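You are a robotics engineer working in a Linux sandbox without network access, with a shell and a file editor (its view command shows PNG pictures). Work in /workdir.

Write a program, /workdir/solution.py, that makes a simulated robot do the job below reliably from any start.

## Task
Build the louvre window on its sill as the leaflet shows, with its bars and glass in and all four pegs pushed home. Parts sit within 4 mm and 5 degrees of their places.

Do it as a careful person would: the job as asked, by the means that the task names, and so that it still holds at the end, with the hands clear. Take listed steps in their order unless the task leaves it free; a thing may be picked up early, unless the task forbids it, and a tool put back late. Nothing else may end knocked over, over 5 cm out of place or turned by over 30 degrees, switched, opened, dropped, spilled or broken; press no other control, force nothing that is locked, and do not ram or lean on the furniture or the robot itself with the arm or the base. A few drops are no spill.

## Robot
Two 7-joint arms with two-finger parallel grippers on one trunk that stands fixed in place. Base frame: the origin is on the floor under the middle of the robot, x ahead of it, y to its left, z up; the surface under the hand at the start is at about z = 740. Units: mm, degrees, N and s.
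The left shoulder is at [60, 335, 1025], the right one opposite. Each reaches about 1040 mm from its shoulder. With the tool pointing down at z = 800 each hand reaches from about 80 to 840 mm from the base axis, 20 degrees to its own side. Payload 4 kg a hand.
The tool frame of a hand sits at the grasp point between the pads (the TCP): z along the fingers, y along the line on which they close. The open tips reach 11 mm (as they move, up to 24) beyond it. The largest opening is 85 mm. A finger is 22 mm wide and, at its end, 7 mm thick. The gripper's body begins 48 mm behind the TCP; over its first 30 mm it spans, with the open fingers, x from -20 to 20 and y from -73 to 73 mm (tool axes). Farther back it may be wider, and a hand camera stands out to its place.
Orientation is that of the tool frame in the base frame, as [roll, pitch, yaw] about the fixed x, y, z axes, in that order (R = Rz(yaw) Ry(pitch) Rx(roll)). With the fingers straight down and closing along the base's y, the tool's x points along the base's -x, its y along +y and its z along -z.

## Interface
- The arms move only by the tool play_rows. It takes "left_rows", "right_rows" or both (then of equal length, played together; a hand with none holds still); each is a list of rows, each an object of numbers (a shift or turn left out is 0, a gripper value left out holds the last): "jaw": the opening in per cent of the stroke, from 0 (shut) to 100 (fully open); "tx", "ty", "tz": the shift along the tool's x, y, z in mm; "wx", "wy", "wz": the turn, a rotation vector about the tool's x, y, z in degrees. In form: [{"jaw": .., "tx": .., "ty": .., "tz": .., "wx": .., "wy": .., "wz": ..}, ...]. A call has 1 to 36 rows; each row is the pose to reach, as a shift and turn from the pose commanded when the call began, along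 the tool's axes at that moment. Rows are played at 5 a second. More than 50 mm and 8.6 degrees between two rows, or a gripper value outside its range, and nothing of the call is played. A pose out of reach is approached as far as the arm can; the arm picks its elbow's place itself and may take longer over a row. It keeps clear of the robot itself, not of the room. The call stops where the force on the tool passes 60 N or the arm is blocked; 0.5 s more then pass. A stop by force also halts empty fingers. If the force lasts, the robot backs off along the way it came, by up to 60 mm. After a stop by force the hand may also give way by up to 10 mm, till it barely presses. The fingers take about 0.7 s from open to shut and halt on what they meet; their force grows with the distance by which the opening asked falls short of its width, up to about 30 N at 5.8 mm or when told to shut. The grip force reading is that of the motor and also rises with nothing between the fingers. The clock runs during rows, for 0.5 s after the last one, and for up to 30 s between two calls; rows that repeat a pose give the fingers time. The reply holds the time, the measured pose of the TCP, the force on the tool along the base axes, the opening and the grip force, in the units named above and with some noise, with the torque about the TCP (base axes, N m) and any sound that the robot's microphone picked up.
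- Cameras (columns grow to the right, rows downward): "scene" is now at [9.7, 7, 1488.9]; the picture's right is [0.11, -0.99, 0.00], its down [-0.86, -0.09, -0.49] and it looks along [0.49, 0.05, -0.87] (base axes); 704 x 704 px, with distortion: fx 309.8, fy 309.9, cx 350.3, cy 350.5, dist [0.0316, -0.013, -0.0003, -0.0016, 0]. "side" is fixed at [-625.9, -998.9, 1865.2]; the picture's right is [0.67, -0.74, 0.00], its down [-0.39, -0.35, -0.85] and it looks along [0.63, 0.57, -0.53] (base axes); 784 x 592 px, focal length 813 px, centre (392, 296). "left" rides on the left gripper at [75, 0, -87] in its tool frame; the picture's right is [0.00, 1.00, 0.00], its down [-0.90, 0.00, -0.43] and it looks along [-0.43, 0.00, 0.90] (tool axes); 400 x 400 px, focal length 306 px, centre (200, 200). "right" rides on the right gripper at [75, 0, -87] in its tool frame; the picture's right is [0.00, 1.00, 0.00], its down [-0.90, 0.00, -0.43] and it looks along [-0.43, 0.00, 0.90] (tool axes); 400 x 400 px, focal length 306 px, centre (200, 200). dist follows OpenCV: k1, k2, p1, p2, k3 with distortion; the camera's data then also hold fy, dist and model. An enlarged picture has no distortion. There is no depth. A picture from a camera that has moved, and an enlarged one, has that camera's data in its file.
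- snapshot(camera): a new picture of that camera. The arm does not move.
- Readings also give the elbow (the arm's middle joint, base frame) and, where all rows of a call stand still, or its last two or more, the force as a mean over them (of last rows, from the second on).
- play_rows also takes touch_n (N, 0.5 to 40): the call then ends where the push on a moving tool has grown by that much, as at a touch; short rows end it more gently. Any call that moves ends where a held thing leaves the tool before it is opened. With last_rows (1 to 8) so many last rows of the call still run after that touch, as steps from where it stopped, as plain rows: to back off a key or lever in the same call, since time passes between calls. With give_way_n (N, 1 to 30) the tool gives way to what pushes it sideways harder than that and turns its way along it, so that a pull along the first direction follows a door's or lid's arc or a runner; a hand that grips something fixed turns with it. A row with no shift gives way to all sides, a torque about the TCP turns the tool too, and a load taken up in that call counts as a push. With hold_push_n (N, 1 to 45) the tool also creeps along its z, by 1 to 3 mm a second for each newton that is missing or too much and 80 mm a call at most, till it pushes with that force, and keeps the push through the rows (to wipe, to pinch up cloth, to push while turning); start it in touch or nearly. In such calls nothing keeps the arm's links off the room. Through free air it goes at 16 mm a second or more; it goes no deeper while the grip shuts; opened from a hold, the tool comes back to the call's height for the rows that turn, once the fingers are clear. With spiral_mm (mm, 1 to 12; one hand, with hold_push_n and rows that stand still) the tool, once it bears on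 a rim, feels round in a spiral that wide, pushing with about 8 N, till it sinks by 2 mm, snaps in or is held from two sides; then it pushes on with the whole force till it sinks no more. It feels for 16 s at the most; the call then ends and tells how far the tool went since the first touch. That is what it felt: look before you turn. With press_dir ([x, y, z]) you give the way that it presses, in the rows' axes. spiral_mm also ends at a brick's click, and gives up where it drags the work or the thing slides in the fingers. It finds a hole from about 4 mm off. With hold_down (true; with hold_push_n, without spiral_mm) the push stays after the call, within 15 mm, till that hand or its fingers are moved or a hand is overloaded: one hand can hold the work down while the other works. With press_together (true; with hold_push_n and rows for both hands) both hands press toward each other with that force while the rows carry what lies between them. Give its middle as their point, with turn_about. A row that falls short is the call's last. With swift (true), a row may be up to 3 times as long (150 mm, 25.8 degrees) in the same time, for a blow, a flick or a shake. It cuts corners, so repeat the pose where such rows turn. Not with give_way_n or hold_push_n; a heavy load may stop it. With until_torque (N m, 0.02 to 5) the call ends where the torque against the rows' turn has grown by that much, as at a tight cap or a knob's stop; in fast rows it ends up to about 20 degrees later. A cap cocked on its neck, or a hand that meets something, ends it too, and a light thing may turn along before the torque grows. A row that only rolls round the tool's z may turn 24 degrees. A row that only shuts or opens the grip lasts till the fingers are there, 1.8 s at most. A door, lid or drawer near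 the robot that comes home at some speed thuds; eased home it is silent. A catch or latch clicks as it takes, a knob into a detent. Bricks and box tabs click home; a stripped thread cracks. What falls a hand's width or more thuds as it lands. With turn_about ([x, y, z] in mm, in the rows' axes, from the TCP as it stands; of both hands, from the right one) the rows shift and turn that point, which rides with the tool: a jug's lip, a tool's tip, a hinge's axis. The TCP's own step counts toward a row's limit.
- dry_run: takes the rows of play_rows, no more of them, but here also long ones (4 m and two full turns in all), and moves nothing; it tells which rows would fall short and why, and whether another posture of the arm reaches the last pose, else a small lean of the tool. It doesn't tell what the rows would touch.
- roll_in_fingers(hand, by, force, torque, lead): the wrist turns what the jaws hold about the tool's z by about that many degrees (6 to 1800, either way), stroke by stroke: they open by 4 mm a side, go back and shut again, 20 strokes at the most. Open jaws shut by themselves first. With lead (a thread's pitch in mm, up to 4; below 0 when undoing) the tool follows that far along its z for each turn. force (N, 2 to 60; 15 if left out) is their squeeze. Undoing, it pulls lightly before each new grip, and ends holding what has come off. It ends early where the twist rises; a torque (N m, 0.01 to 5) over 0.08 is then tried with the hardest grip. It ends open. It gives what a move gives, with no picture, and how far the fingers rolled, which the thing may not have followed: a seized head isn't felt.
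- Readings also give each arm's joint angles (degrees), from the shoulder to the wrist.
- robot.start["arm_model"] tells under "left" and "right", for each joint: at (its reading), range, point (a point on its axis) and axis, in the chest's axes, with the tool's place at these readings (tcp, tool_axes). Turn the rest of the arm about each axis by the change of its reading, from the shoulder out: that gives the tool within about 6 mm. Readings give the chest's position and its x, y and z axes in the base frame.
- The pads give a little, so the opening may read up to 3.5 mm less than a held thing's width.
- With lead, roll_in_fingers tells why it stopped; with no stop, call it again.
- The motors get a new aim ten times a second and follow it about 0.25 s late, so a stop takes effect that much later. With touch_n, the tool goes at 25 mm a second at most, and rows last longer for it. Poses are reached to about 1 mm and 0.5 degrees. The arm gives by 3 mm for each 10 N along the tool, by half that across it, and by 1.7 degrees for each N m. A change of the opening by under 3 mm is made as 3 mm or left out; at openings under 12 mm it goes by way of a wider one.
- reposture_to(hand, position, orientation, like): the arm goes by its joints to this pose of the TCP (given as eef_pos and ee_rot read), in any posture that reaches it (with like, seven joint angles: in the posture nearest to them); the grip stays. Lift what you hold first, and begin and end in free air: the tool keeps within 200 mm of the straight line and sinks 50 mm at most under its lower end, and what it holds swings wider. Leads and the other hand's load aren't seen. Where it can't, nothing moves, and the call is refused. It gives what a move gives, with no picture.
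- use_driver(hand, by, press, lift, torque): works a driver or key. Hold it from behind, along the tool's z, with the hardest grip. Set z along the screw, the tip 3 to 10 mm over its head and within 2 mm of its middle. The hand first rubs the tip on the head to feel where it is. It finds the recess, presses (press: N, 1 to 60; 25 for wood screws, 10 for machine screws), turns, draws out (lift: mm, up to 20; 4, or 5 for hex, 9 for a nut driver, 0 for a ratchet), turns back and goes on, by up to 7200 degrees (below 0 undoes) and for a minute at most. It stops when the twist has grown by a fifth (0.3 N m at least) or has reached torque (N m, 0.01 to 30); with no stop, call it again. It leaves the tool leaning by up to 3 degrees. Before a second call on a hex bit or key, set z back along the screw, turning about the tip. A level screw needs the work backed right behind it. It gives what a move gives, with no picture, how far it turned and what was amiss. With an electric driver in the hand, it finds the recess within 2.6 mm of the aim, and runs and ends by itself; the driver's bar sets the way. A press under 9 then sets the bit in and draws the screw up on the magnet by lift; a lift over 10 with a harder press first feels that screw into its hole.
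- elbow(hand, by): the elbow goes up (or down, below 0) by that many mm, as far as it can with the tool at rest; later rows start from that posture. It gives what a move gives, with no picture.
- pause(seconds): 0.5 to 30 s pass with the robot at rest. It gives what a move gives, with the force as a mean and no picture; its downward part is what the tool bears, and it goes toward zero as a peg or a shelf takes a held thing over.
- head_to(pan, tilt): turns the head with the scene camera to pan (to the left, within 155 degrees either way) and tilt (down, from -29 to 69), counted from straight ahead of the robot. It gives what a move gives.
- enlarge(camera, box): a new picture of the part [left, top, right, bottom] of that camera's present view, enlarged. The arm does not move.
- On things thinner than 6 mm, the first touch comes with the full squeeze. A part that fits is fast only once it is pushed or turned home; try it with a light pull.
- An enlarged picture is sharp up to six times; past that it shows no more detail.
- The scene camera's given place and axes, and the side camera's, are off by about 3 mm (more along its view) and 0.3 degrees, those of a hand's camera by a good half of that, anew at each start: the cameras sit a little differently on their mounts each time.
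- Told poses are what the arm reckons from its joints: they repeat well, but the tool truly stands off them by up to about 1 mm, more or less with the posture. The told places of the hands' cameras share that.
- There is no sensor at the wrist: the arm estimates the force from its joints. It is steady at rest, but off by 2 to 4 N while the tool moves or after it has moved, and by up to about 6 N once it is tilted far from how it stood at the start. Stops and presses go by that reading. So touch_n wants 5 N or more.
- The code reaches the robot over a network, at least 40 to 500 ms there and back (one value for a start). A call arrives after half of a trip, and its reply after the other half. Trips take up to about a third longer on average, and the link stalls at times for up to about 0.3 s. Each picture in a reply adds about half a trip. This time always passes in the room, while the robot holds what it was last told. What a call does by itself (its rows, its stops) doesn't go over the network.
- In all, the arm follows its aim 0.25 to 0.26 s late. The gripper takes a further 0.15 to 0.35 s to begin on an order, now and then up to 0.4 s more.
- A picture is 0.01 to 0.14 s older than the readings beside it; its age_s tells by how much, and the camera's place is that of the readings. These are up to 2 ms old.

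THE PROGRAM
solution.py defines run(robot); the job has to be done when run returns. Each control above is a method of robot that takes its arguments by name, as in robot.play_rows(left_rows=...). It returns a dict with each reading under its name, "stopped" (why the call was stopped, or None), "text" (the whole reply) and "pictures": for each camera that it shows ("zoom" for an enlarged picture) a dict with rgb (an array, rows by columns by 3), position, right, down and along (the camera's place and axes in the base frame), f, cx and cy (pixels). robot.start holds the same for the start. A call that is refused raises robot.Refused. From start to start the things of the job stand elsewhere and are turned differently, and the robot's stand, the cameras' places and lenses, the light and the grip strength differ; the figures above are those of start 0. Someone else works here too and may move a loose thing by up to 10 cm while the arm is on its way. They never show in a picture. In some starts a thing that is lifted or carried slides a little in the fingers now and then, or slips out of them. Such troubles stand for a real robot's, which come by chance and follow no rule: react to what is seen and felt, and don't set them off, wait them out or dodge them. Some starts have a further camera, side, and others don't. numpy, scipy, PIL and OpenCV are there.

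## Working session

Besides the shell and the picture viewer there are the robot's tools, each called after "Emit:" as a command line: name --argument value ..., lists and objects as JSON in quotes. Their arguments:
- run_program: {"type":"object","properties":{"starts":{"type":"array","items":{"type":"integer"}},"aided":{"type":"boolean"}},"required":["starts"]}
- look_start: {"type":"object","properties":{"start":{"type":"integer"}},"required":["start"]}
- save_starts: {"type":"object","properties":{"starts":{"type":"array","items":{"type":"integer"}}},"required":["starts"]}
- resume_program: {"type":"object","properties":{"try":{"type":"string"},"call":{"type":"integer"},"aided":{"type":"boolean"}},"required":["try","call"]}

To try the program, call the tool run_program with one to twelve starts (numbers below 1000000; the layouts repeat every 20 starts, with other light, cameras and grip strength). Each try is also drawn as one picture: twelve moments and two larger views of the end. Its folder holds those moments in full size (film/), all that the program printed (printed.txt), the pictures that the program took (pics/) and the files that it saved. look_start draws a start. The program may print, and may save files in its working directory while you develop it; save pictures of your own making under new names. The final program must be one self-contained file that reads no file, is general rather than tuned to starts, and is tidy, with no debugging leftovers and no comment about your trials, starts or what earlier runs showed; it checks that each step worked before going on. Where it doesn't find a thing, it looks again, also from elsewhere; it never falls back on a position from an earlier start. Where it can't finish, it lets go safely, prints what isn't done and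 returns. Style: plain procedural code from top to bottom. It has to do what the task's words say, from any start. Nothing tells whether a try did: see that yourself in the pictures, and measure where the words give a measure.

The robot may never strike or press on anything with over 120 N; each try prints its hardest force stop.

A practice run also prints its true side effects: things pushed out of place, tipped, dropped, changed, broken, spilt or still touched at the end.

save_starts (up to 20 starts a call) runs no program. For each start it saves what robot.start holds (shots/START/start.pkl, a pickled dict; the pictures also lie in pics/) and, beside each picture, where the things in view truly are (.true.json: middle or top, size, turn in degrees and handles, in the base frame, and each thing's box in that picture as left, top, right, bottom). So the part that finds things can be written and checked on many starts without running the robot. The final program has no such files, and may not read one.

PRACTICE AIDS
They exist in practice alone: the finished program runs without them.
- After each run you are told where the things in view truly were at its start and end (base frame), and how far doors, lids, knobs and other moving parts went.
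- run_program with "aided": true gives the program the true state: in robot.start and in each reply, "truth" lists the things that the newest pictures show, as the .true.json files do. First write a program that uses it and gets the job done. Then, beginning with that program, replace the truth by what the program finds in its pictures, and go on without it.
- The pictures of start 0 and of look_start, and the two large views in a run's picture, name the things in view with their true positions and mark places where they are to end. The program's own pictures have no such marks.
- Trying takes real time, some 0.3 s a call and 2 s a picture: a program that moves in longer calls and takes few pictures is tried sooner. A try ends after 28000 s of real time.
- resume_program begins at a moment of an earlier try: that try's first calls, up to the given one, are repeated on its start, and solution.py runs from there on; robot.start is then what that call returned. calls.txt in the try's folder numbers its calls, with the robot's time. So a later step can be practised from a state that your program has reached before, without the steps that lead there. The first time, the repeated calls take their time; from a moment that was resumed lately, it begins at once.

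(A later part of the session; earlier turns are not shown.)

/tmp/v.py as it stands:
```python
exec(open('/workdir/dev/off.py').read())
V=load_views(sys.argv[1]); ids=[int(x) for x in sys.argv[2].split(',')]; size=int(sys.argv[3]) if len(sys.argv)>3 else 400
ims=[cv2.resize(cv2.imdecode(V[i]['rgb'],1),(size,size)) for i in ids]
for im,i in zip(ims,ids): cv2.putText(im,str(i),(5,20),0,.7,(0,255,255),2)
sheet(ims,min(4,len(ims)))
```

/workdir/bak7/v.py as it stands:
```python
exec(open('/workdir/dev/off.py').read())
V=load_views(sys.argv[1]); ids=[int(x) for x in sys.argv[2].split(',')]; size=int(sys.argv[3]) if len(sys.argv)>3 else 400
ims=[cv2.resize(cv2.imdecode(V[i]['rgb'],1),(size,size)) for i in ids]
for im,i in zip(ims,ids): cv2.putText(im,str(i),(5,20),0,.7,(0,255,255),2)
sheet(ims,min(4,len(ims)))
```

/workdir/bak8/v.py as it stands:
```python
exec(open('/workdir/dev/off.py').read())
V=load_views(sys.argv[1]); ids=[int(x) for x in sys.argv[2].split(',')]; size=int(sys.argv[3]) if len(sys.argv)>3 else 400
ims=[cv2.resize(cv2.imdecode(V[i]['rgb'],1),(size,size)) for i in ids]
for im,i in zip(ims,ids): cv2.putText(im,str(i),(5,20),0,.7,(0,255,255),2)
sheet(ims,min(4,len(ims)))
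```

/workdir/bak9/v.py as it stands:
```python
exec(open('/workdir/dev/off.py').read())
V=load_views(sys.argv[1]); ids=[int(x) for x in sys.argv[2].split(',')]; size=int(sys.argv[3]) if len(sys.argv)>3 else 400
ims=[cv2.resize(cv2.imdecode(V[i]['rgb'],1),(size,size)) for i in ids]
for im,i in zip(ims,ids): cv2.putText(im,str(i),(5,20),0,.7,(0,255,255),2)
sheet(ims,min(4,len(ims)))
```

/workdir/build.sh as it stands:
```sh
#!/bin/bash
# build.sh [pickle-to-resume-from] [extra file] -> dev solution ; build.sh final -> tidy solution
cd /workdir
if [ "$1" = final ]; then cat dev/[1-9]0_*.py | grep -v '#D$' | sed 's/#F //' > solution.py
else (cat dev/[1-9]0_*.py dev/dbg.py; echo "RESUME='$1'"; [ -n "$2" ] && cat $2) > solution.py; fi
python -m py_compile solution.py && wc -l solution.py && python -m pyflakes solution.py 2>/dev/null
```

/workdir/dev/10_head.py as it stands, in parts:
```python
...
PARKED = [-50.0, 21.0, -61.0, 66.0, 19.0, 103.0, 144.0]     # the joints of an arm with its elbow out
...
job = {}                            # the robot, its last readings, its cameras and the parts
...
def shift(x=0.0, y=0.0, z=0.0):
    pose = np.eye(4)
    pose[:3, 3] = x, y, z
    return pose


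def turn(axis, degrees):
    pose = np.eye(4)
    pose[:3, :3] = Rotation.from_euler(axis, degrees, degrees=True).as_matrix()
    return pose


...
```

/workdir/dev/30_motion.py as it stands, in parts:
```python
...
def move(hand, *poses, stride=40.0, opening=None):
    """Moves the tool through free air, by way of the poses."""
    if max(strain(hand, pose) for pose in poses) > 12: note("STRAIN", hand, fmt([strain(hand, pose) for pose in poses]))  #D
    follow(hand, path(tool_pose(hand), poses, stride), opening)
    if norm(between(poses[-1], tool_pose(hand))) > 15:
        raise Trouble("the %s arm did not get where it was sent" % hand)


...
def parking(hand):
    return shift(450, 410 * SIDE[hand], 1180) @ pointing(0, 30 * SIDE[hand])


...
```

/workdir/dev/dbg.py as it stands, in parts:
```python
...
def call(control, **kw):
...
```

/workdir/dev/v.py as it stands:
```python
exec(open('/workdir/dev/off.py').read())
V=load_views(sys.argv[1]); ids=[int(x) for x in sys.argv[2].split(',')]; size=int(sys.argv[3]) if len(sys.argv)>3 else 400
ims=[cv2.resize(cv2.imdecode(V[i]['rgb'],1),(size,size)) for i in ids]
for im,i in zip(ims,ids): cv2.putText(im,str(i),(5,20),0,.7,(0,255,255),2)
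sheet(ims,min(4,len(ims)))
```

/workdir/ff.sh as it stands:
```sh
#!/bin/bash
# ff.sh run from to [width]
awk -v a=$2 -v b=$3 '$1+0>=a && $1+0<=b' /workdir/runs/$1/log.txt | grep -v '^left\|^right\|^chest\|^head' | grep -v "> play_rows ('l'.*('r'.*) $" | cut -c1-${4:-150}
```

```bash
cd /workdir; ./ff.sh 080_start120 488 500 190 | grep -v " press \|grip\|check" | cut -c1-190; grep -l "keeps its posture" runs/*/printed.txt; echo; ./ff.sh 080_start130 580 632 190 | grep -v " press \|grip\|check"; grep -A1 "^623 time_s" runs/080_start130/log.txt | cut -c1-300;  grep -B1 -A24 "^623 time_s" runs/080_start130/log.txt | grep -i "reach\|joint" | cut -c1-300
```

```text
488 spot head rail [488] [519.6 319.2 812.0][-0.00 -0.00 -89.94] [0.1 -0.0 -0.0 -0.0 -0.0 -0.0] 0.98
489 spot head rail [489] [519.6 319.3 812.0][-0.00 -0.00 -89.92] [-0.1 0.0 -0.0 -0.0 -0.0 0.0] 1.00
492 SHORT right [-17.1 -42.6 -66.5 14.1 -0.1 -3.3] [-160.0, -19.6, -175.2, 139.4, -14.0, 6.9, 176.4] 1
493 SHORT right [-16.4 -37.5 -66.5 13.6 -0.1 -2.7] [-159.7, -19.4, -175.6, 139.3, -14.6, 7.1, 175.8] 1
494 SHORT right [-15.9 -33.6 -65.3 13.6 -0.1 -2.7] [-158.2, -19.5, -174.8, 139.0, -14.6, 7.3, 174.9] 1
495 SHORT right [-15.7 -29.8 -63.3 13.2 -0.0 -2.6] [-158.8, -19.8, -176.0, 138.8, -15.1, 7.1, 174.9] 1
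495 TROUBLE the right arm did not get where it was sent
495 time_s: 979.7
495 ==== SAVE trouble495 call 495
499 reposture right [-164.1, -15.3, -135.3, 67.5, -11.0, 101.2, 175.3] [166.1, -282.9, 1429.1]
499     -> [-164.1, -15.3, -135.3, 67.5, -11.0, 101.2, 175.3] [166.1, -282.9, 1429.1] [448.6 -409.7 1180.6][179.90 0.10 149.80]
499 reposture right [-164.1, -15.3, -135.3, 67.5, -11.0, 101.2, 175.3] [166.1, -282.9, 1429.1]
499     -> [-164.1, -15.3, -135.3, 67.5, -11.0, 101.2, 175.3] [166.1, -282.9, 1429.1] [448.6 -409.7 1180.6][179.90 0.10 149.80]
500 spot sill [500] [523.5 -10.2 780.0][-0.00 0.00 -0.60] [-0.0 0.1 -0.0 0.0 0.0 0.0] 1.00
500 ==== SAVE peg2_5 call 500
500 reposture right [-164.1, -15.3, -135.3, 67.5, -11.0, 101.2, 175.3] [166.1, -282.9, 1429.1]
500     -> [-164.1, -15.3, -135.3, 67.5, -11.0, 101.2, 175.3] [166.1, -282.9, 1429.1] [448.6 -409.7 1180.6][179.90 0.10 149.80]
runs/070_start86/printed.txt
runs/080_start120/printed.txt

580 spot peg block [580] [439.4 -355.0 777.0][0.00 0.00 -27.63] [0.0 -0.0 -0.0 -0.0 0.0 -0.0] 0.98
580 ==== SAVE peg3_0 call 580
582 spot peg block [582] [439.7 -356.2 777.0][0.00 0.00 -27.69] [0.8 -0.9 -0.0 0.0 0.0 -0.1] 0.91
585 aside [0.0 0.0 0.0] roll -10
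591 STRAIN left [19.4]
594 backed [11.5 1.3 -2.6] [2.4 -2.8 2.0] [13.1, 49.0, -35.9, 44.7, 44.4, 98.6, 71.4] [368.0, 265.0, 1303.9]
597 sight [596, 597] [-0.2 -0.6 -0.3 0.1 0.6 0.1] held [0.94] [0.94 0.55] anchors [1.00 1.00] ['[0.0 -0.0 0.3]', '[0.5 -0.6 0.3]']
599 lined [-0.28 -0.13 0.12] [0.01 0.13 -0.15] [46.8, 36.6, 3.2, 115.0, 18.0, -48.7, 83.2]
599 in [-13.22 0.19 0.35 0.01 0.13 -0.15] [-0.9 -4.5 -1.6]
600    > play_rows ('r', '[517.2 201.8 1009.0]', '[-6.9 -3.6 -0.5]', 14.8) 
600 in [-0.59 0.21 -0.09 0.01 0.42 -0.07] [-6.9 -3.6 -0.5]
607 eased 10.5 of 0.0 lag 7.9 push 5.8 [0.6 -0.5 0.5 11.5 -1.5 -0.5] [1.9 0.5 -0.9 0.7 0.9 0.7] [43.4, 37.7, 2.7, 112.3, 22.7, -47.7, 80.6]
613 spot sill [613] [596.6 42.8 780.0][0.00 0.00 -17.52] [0.0 0.0 -0.0 -0.0 0.0 0.0] 0.82
613 inspect peg 613 [-31.3 2.7 0.5 -0.0 0.0 -3.6] [0.67 0.50 1.00] 0.99
614 spot sill [614] [596.6 42.8 780.0][0.00 0.00 -17.52] [-0.0 -0.0 -0.0 0.0 0.0 0.0] 0.83
614 inspect peg 614 [-31.3 2.7 0.5 -0.0 0.0 -3.6] [0.67 0.56 1.00] 1.00
614 ==== SAVE peg3_1 call 614
619 STRAIN left [19.3]
620 SHORT left [-4.8 0.1 -16.2 4.3 -1.2 -1.6] [8.4, 52.0, -62.8, 41.8, 66.8, 107.6, 66.2] 1
621 SHORT left [-4.6 0.3 -15.6 4.3 -1.2 -1.6] [8.4, 52.0, -62.8, 41.9, 66.8, 107.5, 66.1] 1
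622 SHORT left [-4.4 0.3 -15.6 4.3 -1.2 -1.6] [8.4, 52.0, -62.8, 41.9, 66.8, 107.5, 66.1] 1
623 SHORT left [-4.5 0.3 -15.7 4.3 -1.2 -1.6] [8.4, 52.0, -62.8, 41.9, 66.8, 107.5, 66.1] 1
623 TROUBLE the left arm did not get where it was sent
623 time_s: 1136.1
623 ==== SAVE trouble623 call 623
629 spot sill [629] [596.6 42.7 780.0][0.00 0.00 -17.53] [0.0 -0.0 -0.0 0.0 0.0 -0.0] 0.82
629 inspect peg 629 [-31.3 2.7 0.5 -0.0 0.0 -3.6] [0.76 0.50 1.00] 1.00
630 spot sill [630] [596.6 42.7 780.0][0.00 0.00 -17.52] [0.0 -0.0 -0.0 0.0 0.0 0.0] 0.84
630 inspect peg 630 [-31.3 2.7 0.5 -0.0 0.0 -3.6] [0.55 0.49 1.00] 1.00
630 ==== SAVE peg3_2 call 630
623 time_s: 1136.1
left_eef_pos: [649.4, 163.6, 1071.7]
left_joint angles: [8.4, 52.0, -62.8, 41.9, 66.8, 107.5, 66.1]
left hand out of reach, approached as far as the arm can: row 1 (row 1: the arm would meet the other arm; short by 16.0 mm and 5.0 degrees)
right_joint angles: [54.1, 52.5, -43.6, 63.1, 90.3, 89.0, 51.3]
left joints allow a turn about the tool's z of: [110.0, 0.0]
```

```bash
cd /workdir; ./ff.sh 080_start112 243 300 190 | grep -v " press \|check" | cut -c1-190; ls runs/080_start112/film
```

```text
243 spot peg block [243] [620.6 -349.1 777.0][-0.00 -0.00 -23.20] [0.0 0.1 -0.0 0.0 0.0 -0.0] 0.91
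243 ==== SAVE peg1_0 call 243
244 spot head rail [244] [380.9 43.5 772.0][-0.00 -0.00 2.11] [-0.2 -0.2 -0.0 -0.0 -0.0 0.0] 0.99
245 spot head rail [245] [381.0 43.7 772.0][-0.00 -0.00 2.10] [0.1 0.2 -0.0 -0.0 -0.0 -0.0] 1.00
246 spot jamb stand [246] [503.5 293.4 780.0][0.00 0.00 -2.64] [0.8 0.5 -0.0 -0.0 0.0 0.1] 0.89
247 spot jamb stand [247] [503.7 293.6 780.0][0.00 0.00 -2.60] [0.2 0.2 -0.0 -0.0 0.0 0.0] 0.99
249 spot head rail [249] [380.6 44.6 772.0][-0.00 -0.00 2.14] [-0.4 0.9 -0.0 -0.0 0.0 0.0] 1.00
251 grip head rail [-1.8 -3.2 2.8] [13.6, 42.7, -30.2, 117.3, 33.3, 19.4, 20.9]
256    > play_rows ('l', '[504.4 292.6 806.6]', '[-0.3 -1.6 -3.3]', 58.0) stopped in row 10 (left hand): TOUCH
261 spot head rail [261] [480.3 236.1 812.0][0.00 -0.00 -90.82] [56.5 -24.0 -0.0 0.0 -0.0 -0.9] 0.45
263 spot head rail [263] [615.2 176.9 812.0][-0.00 -0.00 -91.50] [115.7 110.9 0.0 -0.0 -0.0 -1.5] 0.11
265 spot head rail [265] [482.8 241.8 812.0][0.00 -0.00 -90.77] [50.8 -21.5 -0.0 0.0 -0.0 -0.8] 0.51
267 spot head rail [267] [511.3 241.5 812.0][-0.00 -0.00 -90.78] [51.1 7.1 -0.0 -0.0 -0.0 -0.8] 0.52
267 TROUBLE cannot find the head rail
267 time_s: 538.2
267 ==== SAVE trouble267 call 267
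272 spot head rail [272] [538.6 253.2 772.0][-0.00 -0.00 -92.06] [39.4 34.4 -0.0 -0.0 -0.0 -2.1] 0.38
274 spot head rail [274] [517.9 240.7 772.0][0.00 -0.00 -90.85] [51.8 13.6 0.0 -0.0 -0.0 -0.9] 0.44
276 spot head rail [276] [533.0 241.2 772.0][-0.00 -0.00 -90.87] [51.3 28.7 0.0 -0.0 -0.0 -0.9] 0.37
278 spot head rail [278] [529.8 241.0 772.0][0.00 -0.00 -90.87] [51.6 25.5 0.0 0.0 -0.0 -0.9] 0.43
278 TROUBLE cannot find the head rail
278 time_s: 555.1
278 ==== SAVE trouble278 call 278
281 TROUBLE the head rail does not lie flat where it was left
281 time_s: 555.1
281 ==== SAVE trouble281 call 281
286 spot sill [286] [543.4 46.5 780.0][0.00 -0.00 1.45] [-0.0 -0.1 -0.0 0.0 0.0 -0.0] 0.99
286 ==== SAVE peg1_1 call 286
287 spot bar rack [287] [498.1 -214.2 780.0][-0.00 -0.00 -5.77] [-0.0 -0.0 -0.0 -0.0 0.0 -0.0] 0.98
288 spot bar rack [288] [498.1 -214.2 780.0][-0.00 -0.00 -5.77] [0.0 0.0 -0.0 0.0 0.0 0.0] 0.99
289 spot peg block [289] [620.6 -349.1 777.0][-0.00 -0.00 -23.17] [-0.0 -0.0 -0.0 0.0 0.0 0.0] 0.80
290 spot peg block [290] [620.6 -349.1 777.0][-0.00 0.00 -23.21] [0.0 0.0 -0.0 0.0 0.0 -0.0] 0.92
291 spot jamb stand [291] [503.0 334.6 780.0][0.00 0.00 -3.43] [-2.6 40.9 -0.0 -0.0 0.0 -0.8] 0.97
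292 spot jamb stand [292] [502.9 334.9 780.0][0.00 0.00 -3.36] [-0.0 0.3 -0.0 -0.0 0.0 0.1] 0.99
299 hunt [293, 295, 297, 299] [506.5 255.3 771.8][-90.98 -0.77 -0.84] 0.54
00_0s.png
01_37s.png
02_65s.png
03_102s.png
04_144s.png
05_180s.png
06_278s.png
07_350s.png
08_484s.png
09_699s.png
10_822s.png
11_962s.png
```

```bash
cd /workdir; ./ff.sh 080_start112 300 390 190 | grep "hunt\|recog" | head -8; python dev/v.py 080_start112 247,261,301,303,305,307 400; grep -n "^25[0-9]\|^26[01]" runs/080_start112/calls.txt | cut -c1-140
```

```text
307 hunt [301, 303, 305, 307] [508.7 255.1 772.6][89.97 -0.10 179.25] 0.57
307 hunt [301, 303, 305, 307] [507.5 255.0 771.9][90.20 -0.04 179.22] 0.60
307 recognise [507.0 255.1 771.4][89.78 0.38 179.21] [0.75 0.68 0.73 0.68 0.75 0.68 0.69 0.68] [0.42 0.78 0.69 0.79]
315 hunt [309, 311, 313, 315] [507.9 255.1 771.7][89.94 1.15 179.21] 0.57
315 hunt [309, 311, 313, 315] [510.1 255.1 772.5][-90.16 -0.70 -0.89] 0.59
315 recognise [507.5 255.2 771.7][89.67 0.68 179.15] [0.71 0.70 0.67 0.67 0.68 0.67 0.71 0.67] [0.48 0.61 0.69 0.82]
323 hunt [317, 319, 321, 323] [507.6 255.1 770.6][90.49 1.10 179.34] 0.56
331 hunt [325, 327, 329, 331] [507.6 255.4 770.0][90.35 -0.21 179.21] 0.57
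250:250 498.9 s play_rows
251:251 502.0 s play_rows
252:252 504.4 s play_rows
253:253 506.0 s play_rows
254:254 509.9 s play_rows
255:255 514.5 s play_rows
256:256 517.4 s play_rows
257:257 518.8 s pause
258:258 520.6 s play_rows
259:259 522.5 s play_rows
260:260 526.4 s play_rows
261:261 526.7 s enlarge
```

View /tmp/a.png

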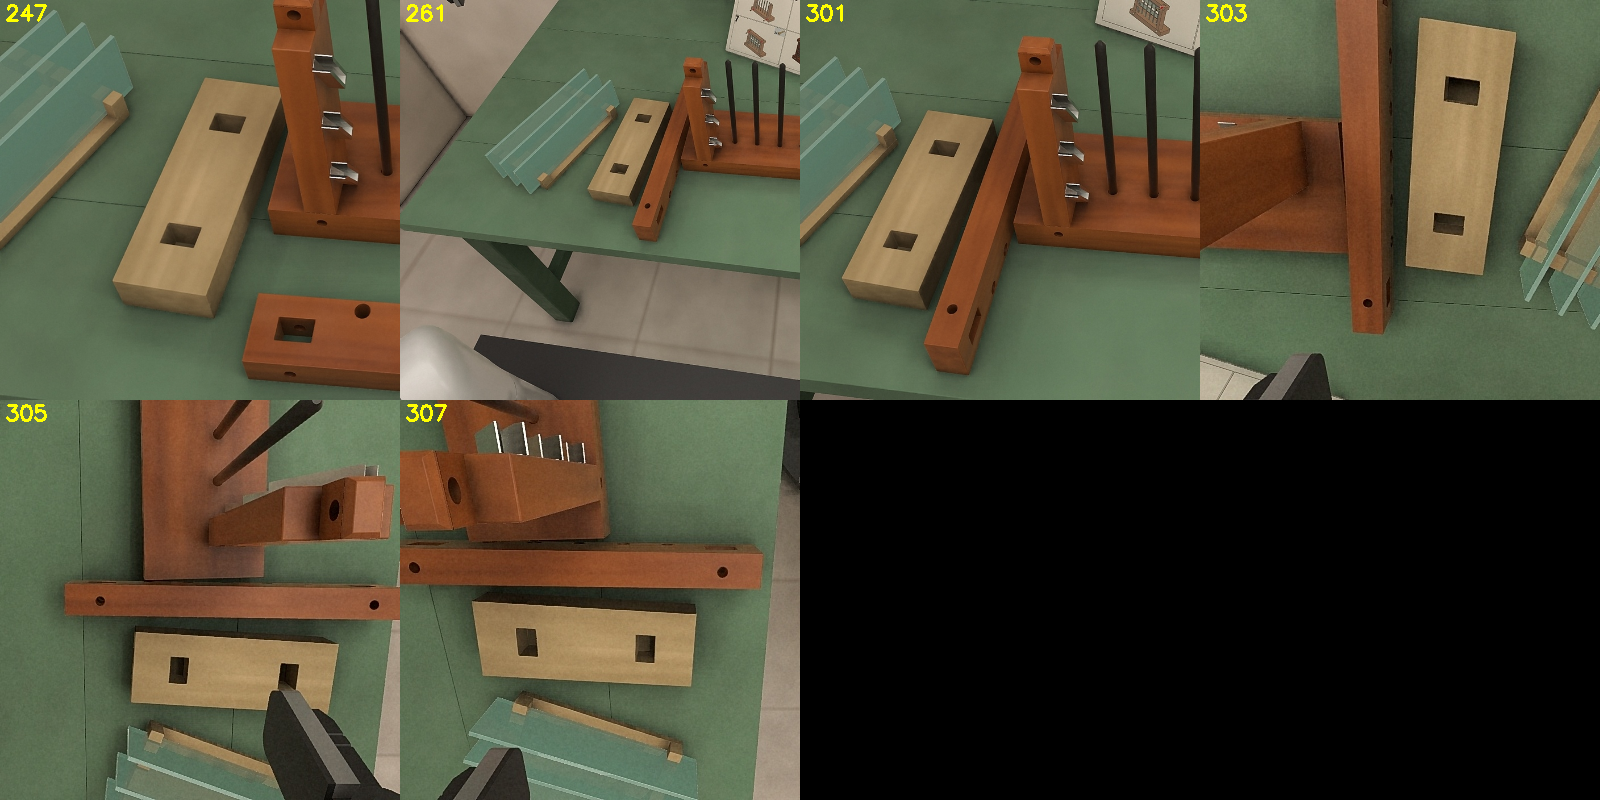

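```bash
cd /workdir; python - <<'E'
import cv2,numpy as np
ims=[cv2.imread('runs/080_start112/ov%04d.jpg'%i) for i in (301,303,305,307)]
cv2.imwrite('/tmp/a.png',np.vstack([np.hstack(ims[:2]),np.hstack(ims[2:])]))
E
```

```text
(no output)
```

View /tmp/a.png

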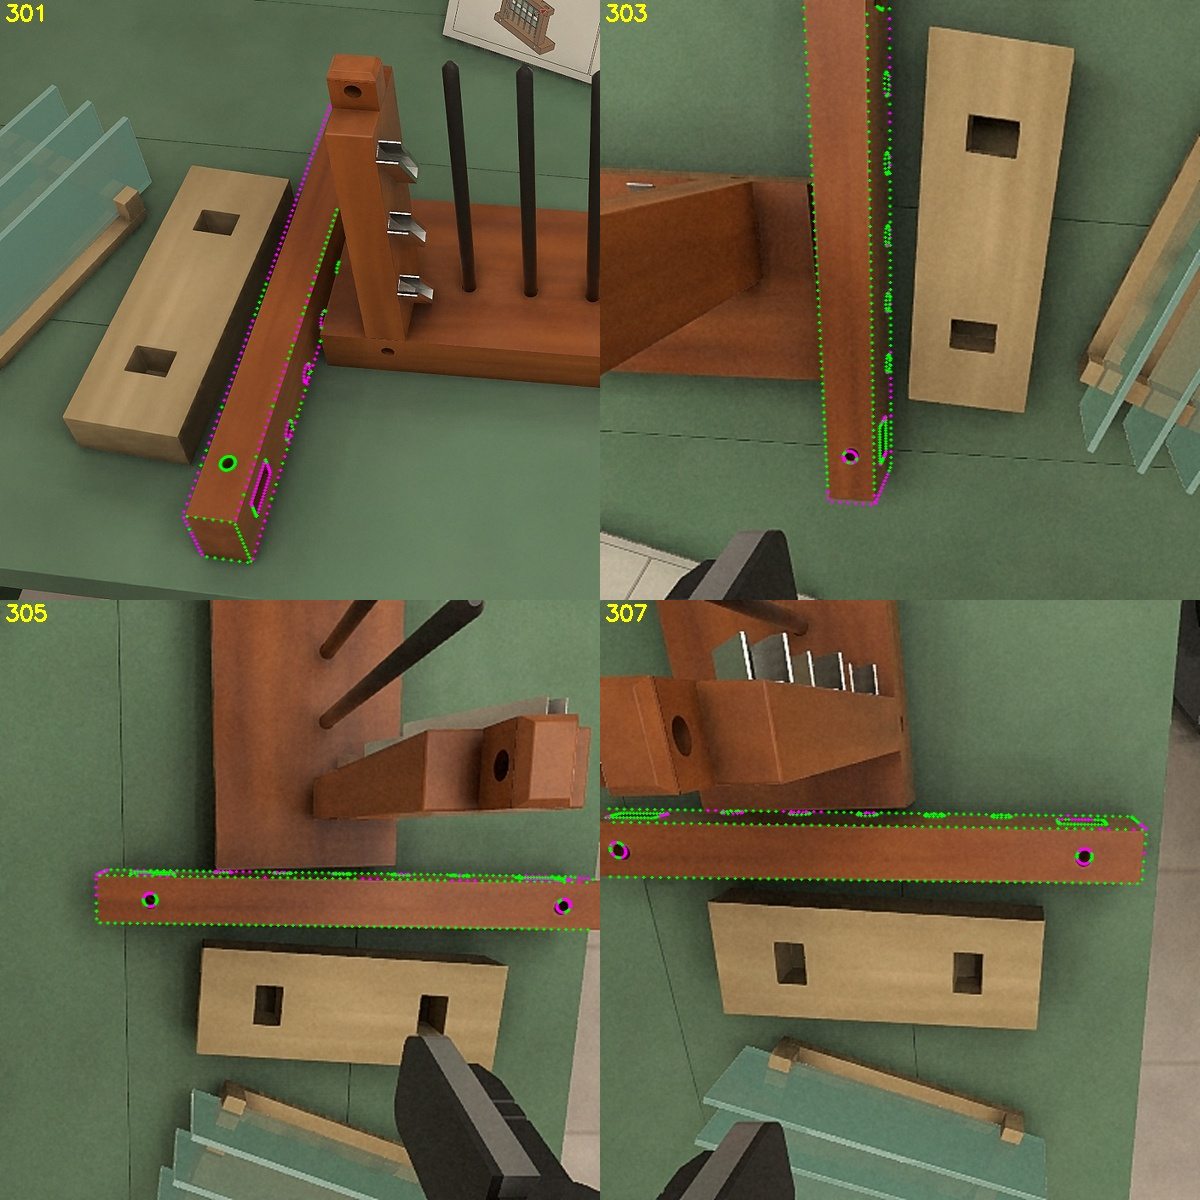

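```bash
cd /workdir; ./ff.sh 080_start130 630 830 190 | grep "TROUBLE\|inspect\|> play\|backed\|reposture" | awk '!s[$2 $3 $5 $6 $7]++' | cut -c1-190; grep -h "would meet" runs/0[6-8]*/log.txt | cut -c1-140 | sort | uniq -c | sort -rn | head; grep -l "would meet" runs/0[6-8]*/log.txt; grep -A25 "^623 time_s" runs/080_start130/log.txt | grep "elbow\|eef\|rot"; cat dev/ik.py | head -60
```

```text
630 inspect peg 630 [-31.3 2.7 0.5 -0.0 0.0 -3.6] [0.55 0.49 1.00] 1.00
639 TROUBLE the left arm did not get where it was sent
662 inspect peg 662 [-31.3 2.8 0.5 -0.0 0.0 -3.6] [0.64 0.49 1.00] 1.00
753 backed [12.2 0.7 -3.3] [2.5 -1.0 1.6] [7.4, 54.2, -59.2, 44.8, 62.0, 105.2, 65.8] [396.0, 294.9, 1275.1]
754 TROUBLE something is in the way of the right hand
808 inspect peg 808 [-31.4 2.8 0.5 -0.0 0.0 -3.7] [0.60 0.51 1.00] 1.00
      4 left hand out of reach, approached as far as the arm can: row 1 (row 1: the arm would meet the other arm; short by 16.0 mm and 5.0 degrees)
      3 left hand out of reach, approached as far as the arm can: row 1 (row 1: the arm would meet the other arm; short by 17.0 mm and 5.0 degrees)
      2 left hand out of reach, approached as far as the arm can: row 1 (row 1: the arm would meet the other arm; short by 15.0 mm and 4.0 degrees)
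      1 right hand out of reach, approached as far as the arm can: row 6 (row 6: the arm would meet the other arm; short by 4.0 mm and 0.0 degrees)
      1 left hand out of reach, approached as far as the arm can: row 1 (row 1: the arm would meet the other arm; short by 27.0 mm and 7.0 degrees)
      1 left hand out of reach, approached as far as the arm can: row 1 (row 1: the arm would meet the other arm; short by 23.0 mm and 7.0 degrees)
      1 left hand out of reach, approached as far as the arm can: row 1 (row 1: the arm would meet the other arm; short by 21.0 mm and 6.0 degrees)
runs/080_start130/log.txt
left_eef_pos: [649.4, 163.6, 1071.7]
left_ee_rot: [-175.1, 20.2, -105.6]
left_elbow: [385.8, 290.9, 1288.2]
right_eef_pos: [495.4, 218.4, 1043.8]
right_ee_rot: [149.2, 50.5, 137.7]
right_elbow: [259.9, -66.0, 1283.9]
import numpy as np, pickle, json, glob
from scipy.spatial.transform import Rotation as Rot
from scipy.optimize import least_squares
AM=pickle.load(open('/workdir/shots/0/start.pkl','rb'))['arm_model']
def rot(axis,deg): return Rot.from_rotvec(np.array(axis,float)/np.linalg.norm(axis)*np.radians(deg)).as_matrix()
DOWN=np.diag([-1.,1,-1])
def tool(yaw=0,tilt=0,spin=0): return rot([0,0,1],yaw)@rot([0,1,0],-tilt)@rot([0,0,1],spin)@DOWN
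def fk(h,q):
    m=AM[h];R=np.eye(3);t=np.zeros(3);P=[];A=[]
    for a,p,q0,qi in zip(m['axis'],m['point'],m['at'],q):
        p=np.array(p);P.append(R@p+t);A.append(R@a);Q=rot(a,qi-q0);t=t+R@(p-Q@p);R=R@Q
    return R@m['tcp']+t+[0,0,1024.8],R@np.array(m['tool_axes']).T,np.array(P)+[0,0,1024.8],np.array(A)
def ik(h,p,R,psi,q0):
    s=np.array([60,335 if h=='left' else -335,1025.]);w=np.array(p)-R[:,2]*309.5;d=np.linalg.norm(w-s)
    if d>732: return None,d
    a=(w-s)/d;up=np.array([0,0,1.])-a*a[2];up/=np.linalg.norm(up);out=np.cross(up,a)*(1 if h=='left' else -1)
    x=(421**2-314**2+d*d)/2/d;e=s+a*x+np.sqrt(421**2-x*x)*(np.cos(np.radians(psi))*up+np.sin(np.radians(psi))*out)
    def res(q):
        t,Q,P,_=fk(h,q);return np.r_[t-p,Rot.from_matrix(Q.T@R).as_rotvec()*300,(P[3]-e)*.1]
    return least_squares(res,q0,method='lm').x,d
def show(name,h,p,R,q7=140):
    s=''
    for psi in(0,25,50,75):
        best=None
        for q5 in(20,90,-40):
            q,d=ik(h,np.array(p,float),R,psi,[-20,30,-40,90,q5,70,q7])
            if q is None: break
            if q[1]>0 and q[5]>0 and abs(q[4])<180: best=q;break
        if best is not None: s+=' |'+' '.join('%4d'%v for v in best[[1,3,4,5,6]])
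        else: s+=' | -'
    print('%-26s d=%d'%(name,d),s)
if __name__=='__main__':
    print('psi 0,25,50,75: j2 j4 j5 j6 j7')
    for y in(0,-20):
        show('bar near %d'%y,'right',[372,-200,990],tool(y,22));show('bar far %d'%y,'right',[669,-200,1040],tool(y,22))
    for y in(0,15,30):
        show('hole left %d'%y,'right',[590,155,1030],tool(y,22));show('hole right %d'%y,'right',[515,-40,990],tool(y,22))
    for x in(360,610):
        for y in(-28,0,30): show('peg %d %d'%(x,y),'right',[x,-400,776],tool(y,30))
    for x in(400,520):
        show('sillpeg L %d'%x,'right',[x,200,778],tool(10,30));show('sillpeg R','right',[x,-100,778],tool(10,30))
        show('headpeg L %d'%x,'right',[x,200,1020],tool(10,30));show('headpeg R','right',[x,-100,1020],tool(10,30))
    for x in(384,654):
        for y in(-6,11): show('jamb %d %d'%(x,y),'left',[x,320,1000],tool(y,22))
    show('jamb L','left',[500,200,1000],tool(-18,22));show('jamb R','left',[576,-100,1045],tool(10,22));show('jamb R','left',[520,-90,1045],tool(-18,22))
    for y in(-21,22):
        show('glass %d'%y,'left',[530,520,825],tool(y));show('glass flip %d'%y,'left',[640,500,825],tool(y+180),-20);show('glass hi','left',[600,500,1150],tool(y+180),-20)
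    for sp,q7 in((90,50),(-90,-110)):
        show('blade lo %d'%sp,'left',[460,60,850],tool(0,30,sp),q7);show('blade hi %d'%sp,'left',[440,60,1050],tool(0,30,sp),q7)
        show('rail pick %d'%sp,'left',[340,60,766],tool(0,0,sp),q7);show('rail put %d'%sp,'left',[570,40,1060],tool(0,0,sp),q7)
```

View /workdir/runs/080_start130/ov0624.jpg

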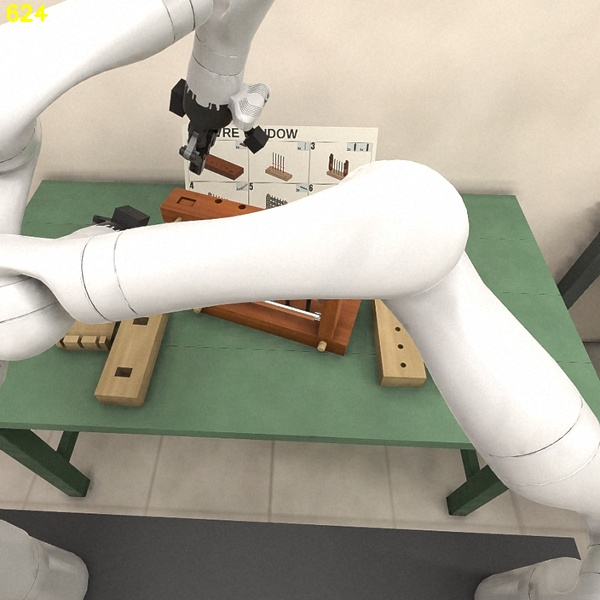

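```bash
cd /workdir; cat runs/070_start86/printed.txt | head -5; grep -A1 "reposture" runs/070_start86/log.txt | cut -c1-120 | tail -12; cat > /tmp/hook.py <<'E'
def build():
    h='right'
    def rp(tag,goal,like):
        e=Rotation.from_matrix(goal[:3,:3]).as_euler('xyz',degrees=True).tolist()
        try:
            kw={} if like is None else {'like':[float(v) for v in like]}
            call('reposture_to',hand=h,position=goal[:3,3].tolist(),orientation=e,**kw); print(tag,'OK',job['last'][h+'_joint angles'],job['last'][h+'_width']); return True
        except job['robot'].Refused as r: print(tag,r); return False
    print(job['last'][h+'_joint angles'])
    g=parking(h)
    rp('same',g,PARKED)
    for tag,goal in (('low',shift(0,0,-80)@g),('high',shift(0,0,80)@g),('out',shift(100,0,0)@g),('in',shift(-100,0,0)@g),('side',shift(0,-120,0)@g),('spin',g@turn('z',30)),('spin-',g@turn('z',-30)),('tilt',g@turn('y',30)),('tilt-',g@turn('y',-30))):
        if rp(tag,goal,PARKED) and job['last'][h+'_joint angles'][1]>0: return
    for by in (-30,60):
        call('elbow',hand=h,by=by); print('elbow',by,job['last'][h+'_joint angles'],job['last'][h+'_elbow'])
E
./build.sh /workdir/runs/080_start120/job_peg2_4.pkl /tmp/hook.py
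```

```text
The right arm keeps its posture: it found no way there; nothing moved
Trouble: the right arm did not get where it was sent.
The right arm keeps its posture: it found no way there; nothing moved
The right arm keeps its posture: it found no way there; nothing moved
The right arm keeps its posture: it found no way there; nothing moved
--
71 reposture right [-173.9, -9.4, -154.6, 72.6, -3.8, 94.4, 175.4] [129.0, -305.0, 1438.9]
71     -> [-173.9, -9.4, -154.6, 72.6, -3.8, 94.4, 175.4] [129.0, -305.0, 1438.9] [448.7 -405.1 1178.8][179.90 4.50 157.
--
86 reposture right [-173.6, -9.4, -154.4, 72.7, -3.8, 94.3, 175.4] [128.9, -305.0, 1439.1]
86     -> [-173.6, -9.4, -154.4, 72.7, -3.8, 94.3, 175.4] [128.9, -305.0, 1439.1] [448.3 -405.2 1178.5][179.90 4.50 157.
--
88 reposture right [-173.6, -9.4, -154.4, 72.7, -3.8, 94.3, 175.4] [128.9, -305.0, 1439.1]
88     -> [-173.6, -9.4, -154.4, 72.7, -3.8, 94.3, 175.4] [128.9, -305.0, 1439.1] [448.3 -405.2 1178.5][179.90 4.50 157.
--
112 reposture right [-164.4, -15.7, -135.2, 67.2, -11.4, 101.3, 176.2] [169.1, -283.0, 1428.9]
113     -> [-50.0, 20.5, -60.7, 66.8, 18.0, 102.1, 144.8] [145.1, -444.0, 1420.8] [450.2 -409.9 1180.3][179.80 0.00 149.
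1998 solution.py
```

Emit:
resume_program --try "080_start120" --call 487

```text
start 120: the program ran to its end; ended at 984 s after 12 calls; force stops 0; side effects: vent peg2 is still touched; picture: runs/081_start120/film.png
truly, at the start (base frame, mm): window sill middle [533.0, 62.0, 760.0], turned -93.0 degrees; left jamb middle [460.0, 317.0, 885.0], turned -95.0 degrees; right jamb middle [581.0, 319.0, 885.0], turned -95.0 degrees; burglar bar middle [413.0, -220.0, 875.0], turned -87.0 degrees; burglar bar middle [456.0, -213.0, 875.0], turned -87.0 degrees; burglar bar middle [497.0, -215.0, 875.0], turned -87.0 degrees; burglar bar middle [539.0, -208.0, 875.0], turned -87.0 degrees; burglar bar middle [581.0, -210.0, 875.0], turned -87.0 degrees; glass blade middle [579.0, 511.0, 788.0], turned 15.0 degrees; glass blade middle [589.0, 476.0, 788.0], turned 15.0 degrees; glass blade middle [598.0, 441.0, 788.0], turned 15.0 degrees; head rail middle [393.0, 63.0, 756.0], turned -90.0 degrees; frame peg middle [627.0, -328.0, 763.0], turned -115.0 degrees; frame peg middle [613.0, -356.0, 763.0], turned -115.0 degrees; frame peg middle [600.0, -385.0, 763.0], turned -115.0 degrees; frame peg middle [586.0, -414.0, 763.0], turned -115.0 degrees
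truly, at the end (base frame, mm): window sill middle [523.0, -11.0, 760.0], turned -91.0 degrees; left jamb middle [491.0, 122.0, 885.0], turned -91.0 degrees; right jamb middle [488.0, -143.0, 885.0], turned -91.0 degrees; burglar bar middle [508.0, 74.0, 877.0], turned -99.0 degrees; burglar bar middle [511.0, 33.0, 877.0], turned -94.0 degrees; burglar bar middle [508.0, -14.0, 877.0], turned -88.0 degrees; burglar bar middle [507.0, -52.0, 877.0], turned -95.0 degrees; burglar bar middle [512.0, -102.0, 877.0], turned -100.0 degrees; glass blade middle [579.0, 511.0, 788.0], turned 15.0 degrees; glass blade middle [589.0, 476.0, 788.0], turned 15.0 degrees; glass blade middle [598.0, 441.0, 788.0], turned 15.0 degrees; head rail middle [520.0, 318.0, 796.0], turned 180.0 degrees; frame peg middle [627.0, -327.0, 763.0], turned -115.0 degrees; frame peg middle [614.0, -355.0, 763.0], turned -117.0 degrees; frame peg middle [483.0, -429.0, 1179.0], turned -166.0 degrees; frame peg middle [480.0, 128.0, 766.0], turned -91.0 degrees
[-171.3, -14.3, -146.2, 67.3, -7.9, 100.8, 172.7]
same it found no way there; nothing moved
low it found no way there; nothing moved
high it found no way there; nothing moved
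out it found no way there; nothing moved
in it found no way there; nothing moved
side it found no way there; nothing moved
spin it found no way there; nothing moved
spin- it found no way there; nothing moved
tilt it found no way there; nothing moved
tilt- OK [-31.4, -8.4, -24.7, 96.3, 9.1, 63.8, 154.3] 14.7
elbow -30 [80.8, -22.6, 53.0, 98.2, 43.6, 79.7, 120.9] [43.1, -486.0, 1415.0]
elbow 60 [30.8, -9.9, 25.3, 97.5, 22.7, 67.3, 140.9] [2.9, -371.0, 1440.0]
Not in place: head rail, glass blade, glass blade, glass blade, peg, peg, peg.
```

```bash
cd /workdir; cat > /tmp/hook.py <<'E'
def build():
    h='right'
    def rp(tag,goal,like):
        e=Rotation.from_matrix(goal[:3,:3]).as_euler('xyz',degrees=True).tolist()
        try:
            kw={} if like is None else {'like':[float(v) for v in like]}
            call('reposture_to',hand=h,position=goal[:3,3].tolist(),orientation=e,**kw); print(tag,'OK',job['last'][h+'_joint angles'],job['last'][h+'_width']); return True
        except job['robot'].Refused as r: print(tag,r); return False
    print(job['last'][h+'_joint angles'])
    g=parking(h); near=shift(-88)@g
    move(h,near); print(job['last'][h+'_joint angles'],job['last'][h+'_elbow'])
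    call('elbow',hand=h,by=100); print('elbow',job['last'][h+'_joint angles'],job['last'][h+'_elbow'])
    rp('near',near,PARKED)
    rp('goal',g,PARKED)
E
./build.sh /workdir/runs/080_start120/job_peg2_4.pkl /tmp/hook.py
```

```text
1997 solution.py
```

Emit:
resume_program --try "080_start120" --call 487

```text
start 120: the program ran to its end; ended at 977 s after 4 calls; force stops 0; side effects: vent peg2 is still touched; picture: runs/082_start120/film.png
truly, at the start (base frame, mm): window sill middle [533.0, 62.0, 760.0], turned -93.0 degrees; left jamb middle [460.0, 317.0, 885.0], turned -95.0 degrees; right jamb middle [581.0, 319.0, 885.0], turned -95.0 degrees; burglar bar middle [413.0, -220.0, 875.0], turned -87.0 degrees; burglar bar middle [456.0, -213.0, 875.0], turned -87.0 degrees; burglar bar middle [497.0, -215.0, 875.0], turned -87.0 degrees; burglar bar middle [539.0, -208.0, 875.0], turned -87.0 degrees; burglar bar middle [581.0, -210.0, 875.0], turned -87.0 degrees; glass blade middle [579.0, 511.0, 788.0], turned 15.0 degrees; glass blade middle [589.0, 476.0, 788.0], turned 15.0 degrees; glass blade middle [598.0, 441.0, 788.0], turned 15.0 degrees; head rail middle [393.0, 63.0, 756.0], turned -90.0 degrees; frame peg middle [627.0, -328.0, 763.0], turned -115.0 degrees; frame peg middle [613.0, -356.0, 763.0], turned -115.0 degrees; frame peg middle [600.0, -385.0, 763.0], turned -115.0 degrees; frame peg middle [586.0, -414.0, 763.0], turned -115.0 degrees
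truly, at the end (base frame, mm): window sill middle [523.0, -11.0, 760.0], turned -91.0 degrees; left jamb middle [491.0, 122.0, 885.0], turned -91.0 degrees; right jamb middle [488.0, -143.0, 885.0], turned -91.0 degrees; burglar bar middle [508.0, 74.0, 877.0], turned -99.0 degrees; burglar bar middle [511.0, 33.0, 877.0], turned -94.0 degrees; burglar bar middle [508.0, -14.0, 877.0], turned -88.0 degrees; burglar bar middle [507.0, -52.0, 877.0], turned -95.0 degrees; burglar bar middle [512.0, -102.0, 877.0], turned -100.0 degrees; glass blade middle [579.0, 511.0, 788.0], turned 15.0 degrees; glass blade middle [589.0, 476.0, 788.0], turned 15.0 degrees; glass blade middle [598.0, 441.0, 788.0], turned 15.0 degrees; head rail middle [520.0, 318.0, 796.0], turned 180.0 degrees; frame peg middle [627.0, -327.0, 763.0], turned -115.0 degrees; frame peg middle [614.0, -355.0, 763.0], turned -117.0 degrees; frame peg middle [479.0, -426.0, 1160.0], turned -79.0 degrees; frame peg middle [480.0, 128.0, 766.0], turned -91.0 degrees
[-171.3, -14.3, -146.2, 67.3, -7.9, 100.8, 172.7]
[-154.0, -1.5, -133.5, 81.0, -1.2, 97.9, 170.2] [67.1, -309.0, 1444.8]
elbow [-154.0, -1.5, -133.6, 81.0, -1.2, 97.9, 170.2] [66.9, -308.0, 1445.0]
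near OK [-63.9, 2.1, -50.3, 80.7, 1.5, 97.9, 163.7] 14.7
goal OK [-49.2, 20.7, -60.1, 66.3, 18.3, 102.6, 145.0] 14.7
Not in place: head rail, glass blade, glass blade, glass blade, peg, peg, peg.
```

```bash
cd /workdir; ./ff.sh 080_start120 317 351 150 | cut -c1-150 | grep -v spot; python dev/v.py 080_start120 319,322,351,353 400
```

```text
319 check 319 0.90 299 0.94
322 check 322 0.82 213 0.97
325 backed [12.5 0.0 -2.4] [2.4 0.2 -2.5] [21.3, 64.3, -30.8, 55.2, 22.4, 60.1, 48.2] [413.9, 197.9, 1210.0]
329 press [0.0 0.0 0.0 0.0 0.0 0.0] [0.0 0.0 0.0 0.0 0.0 0.0] [0.0 0.0 0.0 0.0 0.0 0.0] [-179.6, -9.8, -93.3] [179.9, 19.9, 177.0]
330 press [0.0 0.0 0.0 2.3 -0.2 -0.6] [0.0 0.0 0.0 -0.1 0.1 0.6] [0.0 0.0 -0.1 -1.5 -0.2 0.6] [-179.6, -9.8, -93.3] [179.9, 20.0, 176.9]
331 press [0.0 0.0 0.0 6.2 -1.0 -0.1] [-0.0 0.0 -0.0 0.2 0.6 0.5] [0.0 0.2 -0.1 -4.0 -0.4 -0.6] [-179.6, -9.8, -93.3] [180.0, 19.9, 177.0]
332 press [0.0 0.0 0.0 6.5 -0.6 -0.9] [0.0 0.0 -0.0 4.1 0.2 1.2] [0.2 -0.1 -0.4 -8.6 1.1 -0.2] [-179.6, -9.8, -93.3] [179.9, 19.4, 177.1]
333 press [0.5 0.1 0.0 7.2 -0.8 -1.0] [-0.5 -0.1 -0.1 5.9 0.5 1.8] [1.3 -0.3 -0.4 -10.8 -0.1 0.3] [-179.5, -9.8, -93.3] [180.0, 19.2, 177.2]
334 press [1.9 0.3 0.3 8.8 0.1 -0.7] [-2.6 -0.3 -0.4 6.7 -0.4 2.0] [3.3 -0.6 -0.5 -13.2 0.3 -1.6] [-179.4, -9.8, -93.2] [179.9, 19.0, 177.2]
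335 press [-4.5 -0.6 -0.5 18.1 -0.9 1.3] [0.9 0.5 0.1 -0.3 0.1 0.1] [-1.5 -0.1 2.0 -2.8 0.0 -2.0] [-179.7, -9.8, -93.3] [179.9, 19.9, 176.9]
336 press [2.4 -0.7 0.1 22.1 -2.0 0.0] [0.7 0.6 0.1 -0.1 0.9 0.5] [-2.1 0.0 0.4 -2.1 -0.9 -1.9] [-179.7, -9.8, -93.3] [179.9, 19.9, 176.9]
337 press [-1.7 0.1 -0.1 24.0 -1.6 0.2] [1.2 0.2 0.3 0.2 0.6 -0.0] [-1.9 0.2 0.2 -3.3 -0.5 -1.3] [-179.7, -9.8, -93.3] [179.9, 19.9, 177.0]
338 press [1.1 0.2 0.1 28.4 -2.0 -1.0] [0.9 0.0 0.2 0.0 0.8 0.9] [-1.9 -0.4 0.1 -3.0 -0.1 1.1] [-179.7, -9.8, -93.3] [179.9, 19.9, 176.9]
339 press [-0.1 0.4 0.2 32.6 -1.1 -0.4] [0.5 -0.3 0.0 -0.3 -0.2 1.0] [-1.4 0.1 0.8 -3.0 1.2 0.6] [-179.7, -9.8, -93.3] [179.9, 19.9, 177.0]
340 press [-0.1 0.4 0.0 36.0 -2.2 0.6] [0.7 -0.5 0.2 0.4 0.5 0.2] [-1.4 0.1 0.7 -3.1 0.2 -0.1] [-179.7, -9.8, -93.3] [179.9, 19.9, 176.9]
341 press [0.0 -0.5 0.1 40.6 -2.4 0.5] [0.7 0.2 0.3 0.0 0.6 0.0] [-2.0 0.2 0.9 -1.4 -1.5 -0.1] [-179.7, -9.8, -93.3] [179.9, 19.9, 177.0]
342 press [0.1 -0.5 0.3 44.9 -3.2 -0.4] [0.6 0.5 0.1 -0.1 1.0 0.7] [-2.0 0.2 0.8 -1.6 -0.4 -0.3] [-179.7, -9.8, -93.3] [179.9, 19.9, 176.9]
343 press [0.2 0.3 0.2 49.8 -2.4 -0.1] [0.3 -0.1 0.2 -0.8 0.2 0.5] [-1.7 -0.4 1.3 -1.4 0.8 0.6] [-179.7, -9.8, -93.3] [179.9, 19.9, 176.9]
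344 press [0.1 0.2 0.2 53.6 -3.5 -0.2] [0.2 -0.2 0.3 -0.4 1.0 0.8] [-1.6 -0.5 1.3 -2.6 1.3 -0.2] [-179.7, -9.8, -93.3] [179.9, 19.9, 176.9]
345 press [-1.0 -0.8 0.1 57.5 -2.7 0.5] [1.1 0.6 0.5 -0.1 0.4 0.1] [-0.9 -0.7 1.2 -3.5 0.5 -0.9] [-179.7, -9.8, -93.3] [179.9, 19.9, 177.0]
346 eased 58.5 of 47.7 lag -0.1 push 3.5 [-1.7 -0.9 0.5 57.5 -2.8 0.4] [-1.8 -0.5 1.2 -3.3 0.6 -1.0] [18.5, 44.0, -36.4, 117.9, 80.4, 39.2, 61.6]
```

View /tmp/a.png

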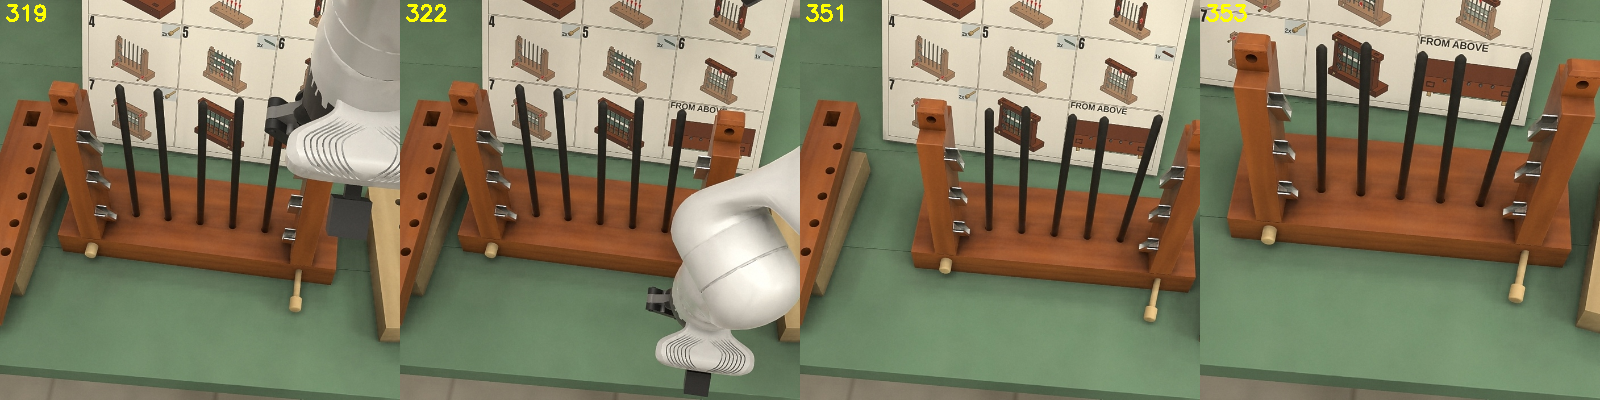

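```bash
cd /workdir; for s in 126 141; do echo == $s; grep "spot sill" runs/080_start$s/log.txt | awk '{gsub(/[\[\]]/," "); if (NR==1 || ($5-x)^2+($6-y)^2>4 || ($10-a)^2>1) print $1,$5,$6,$10,$NF; x=$5;y=$6;a=$10}'; grep "SAVE" runs/080_start$s/log.txt | awk '{printf "%s:%s ",$4,$1}'; echo; done
```

```text
== 126
4 592.3 43.6 -2.91 0.96
54 592.4 37.2 -2.67 1.00
262 589.5 42.8 -4.17 0.94
336 581.4 36.4 -2.74 0.41
337 561.2 47.3 7.21 0.92
bar1_0:34 bar2_0:54 bar3_0:75 bar4_0:95 bar5_0:117 jamb1_0:140 jamb2_0:160 peg1_0:181 peg1_1:220 peg1_2:263 peg2_0:302 trouble330:330 peg2_1:339 peg2_2:416 glass_blade1_0:455 glass_blade2_0:477 glass_blade3_0:497 head_rail1_0:516 peg3_0:610 peg3_1:645 peg4_0:687 peg4_1:721 
== 141
4 601.0 59.6 -2.20 0.97
255 595.0 64.5 -1.65 0.46
256 590.4 66.0 0.13 0.92
bar1_0:34 bar2_0:57 bar3_0:78 bar4_0:99 bar5_0:118 jamb1_0:139 jamb2_0:178 peg1_0:201 peg1_1:259 peg2_0:300 peg2_1:335 glass_blade1_0:372 glass_blade2_0:394 glass_blade3_0:413 head_rail1_0:433 peg3_0:525 peg3_1:559 peg4_0:601 peg4_1:635 
```

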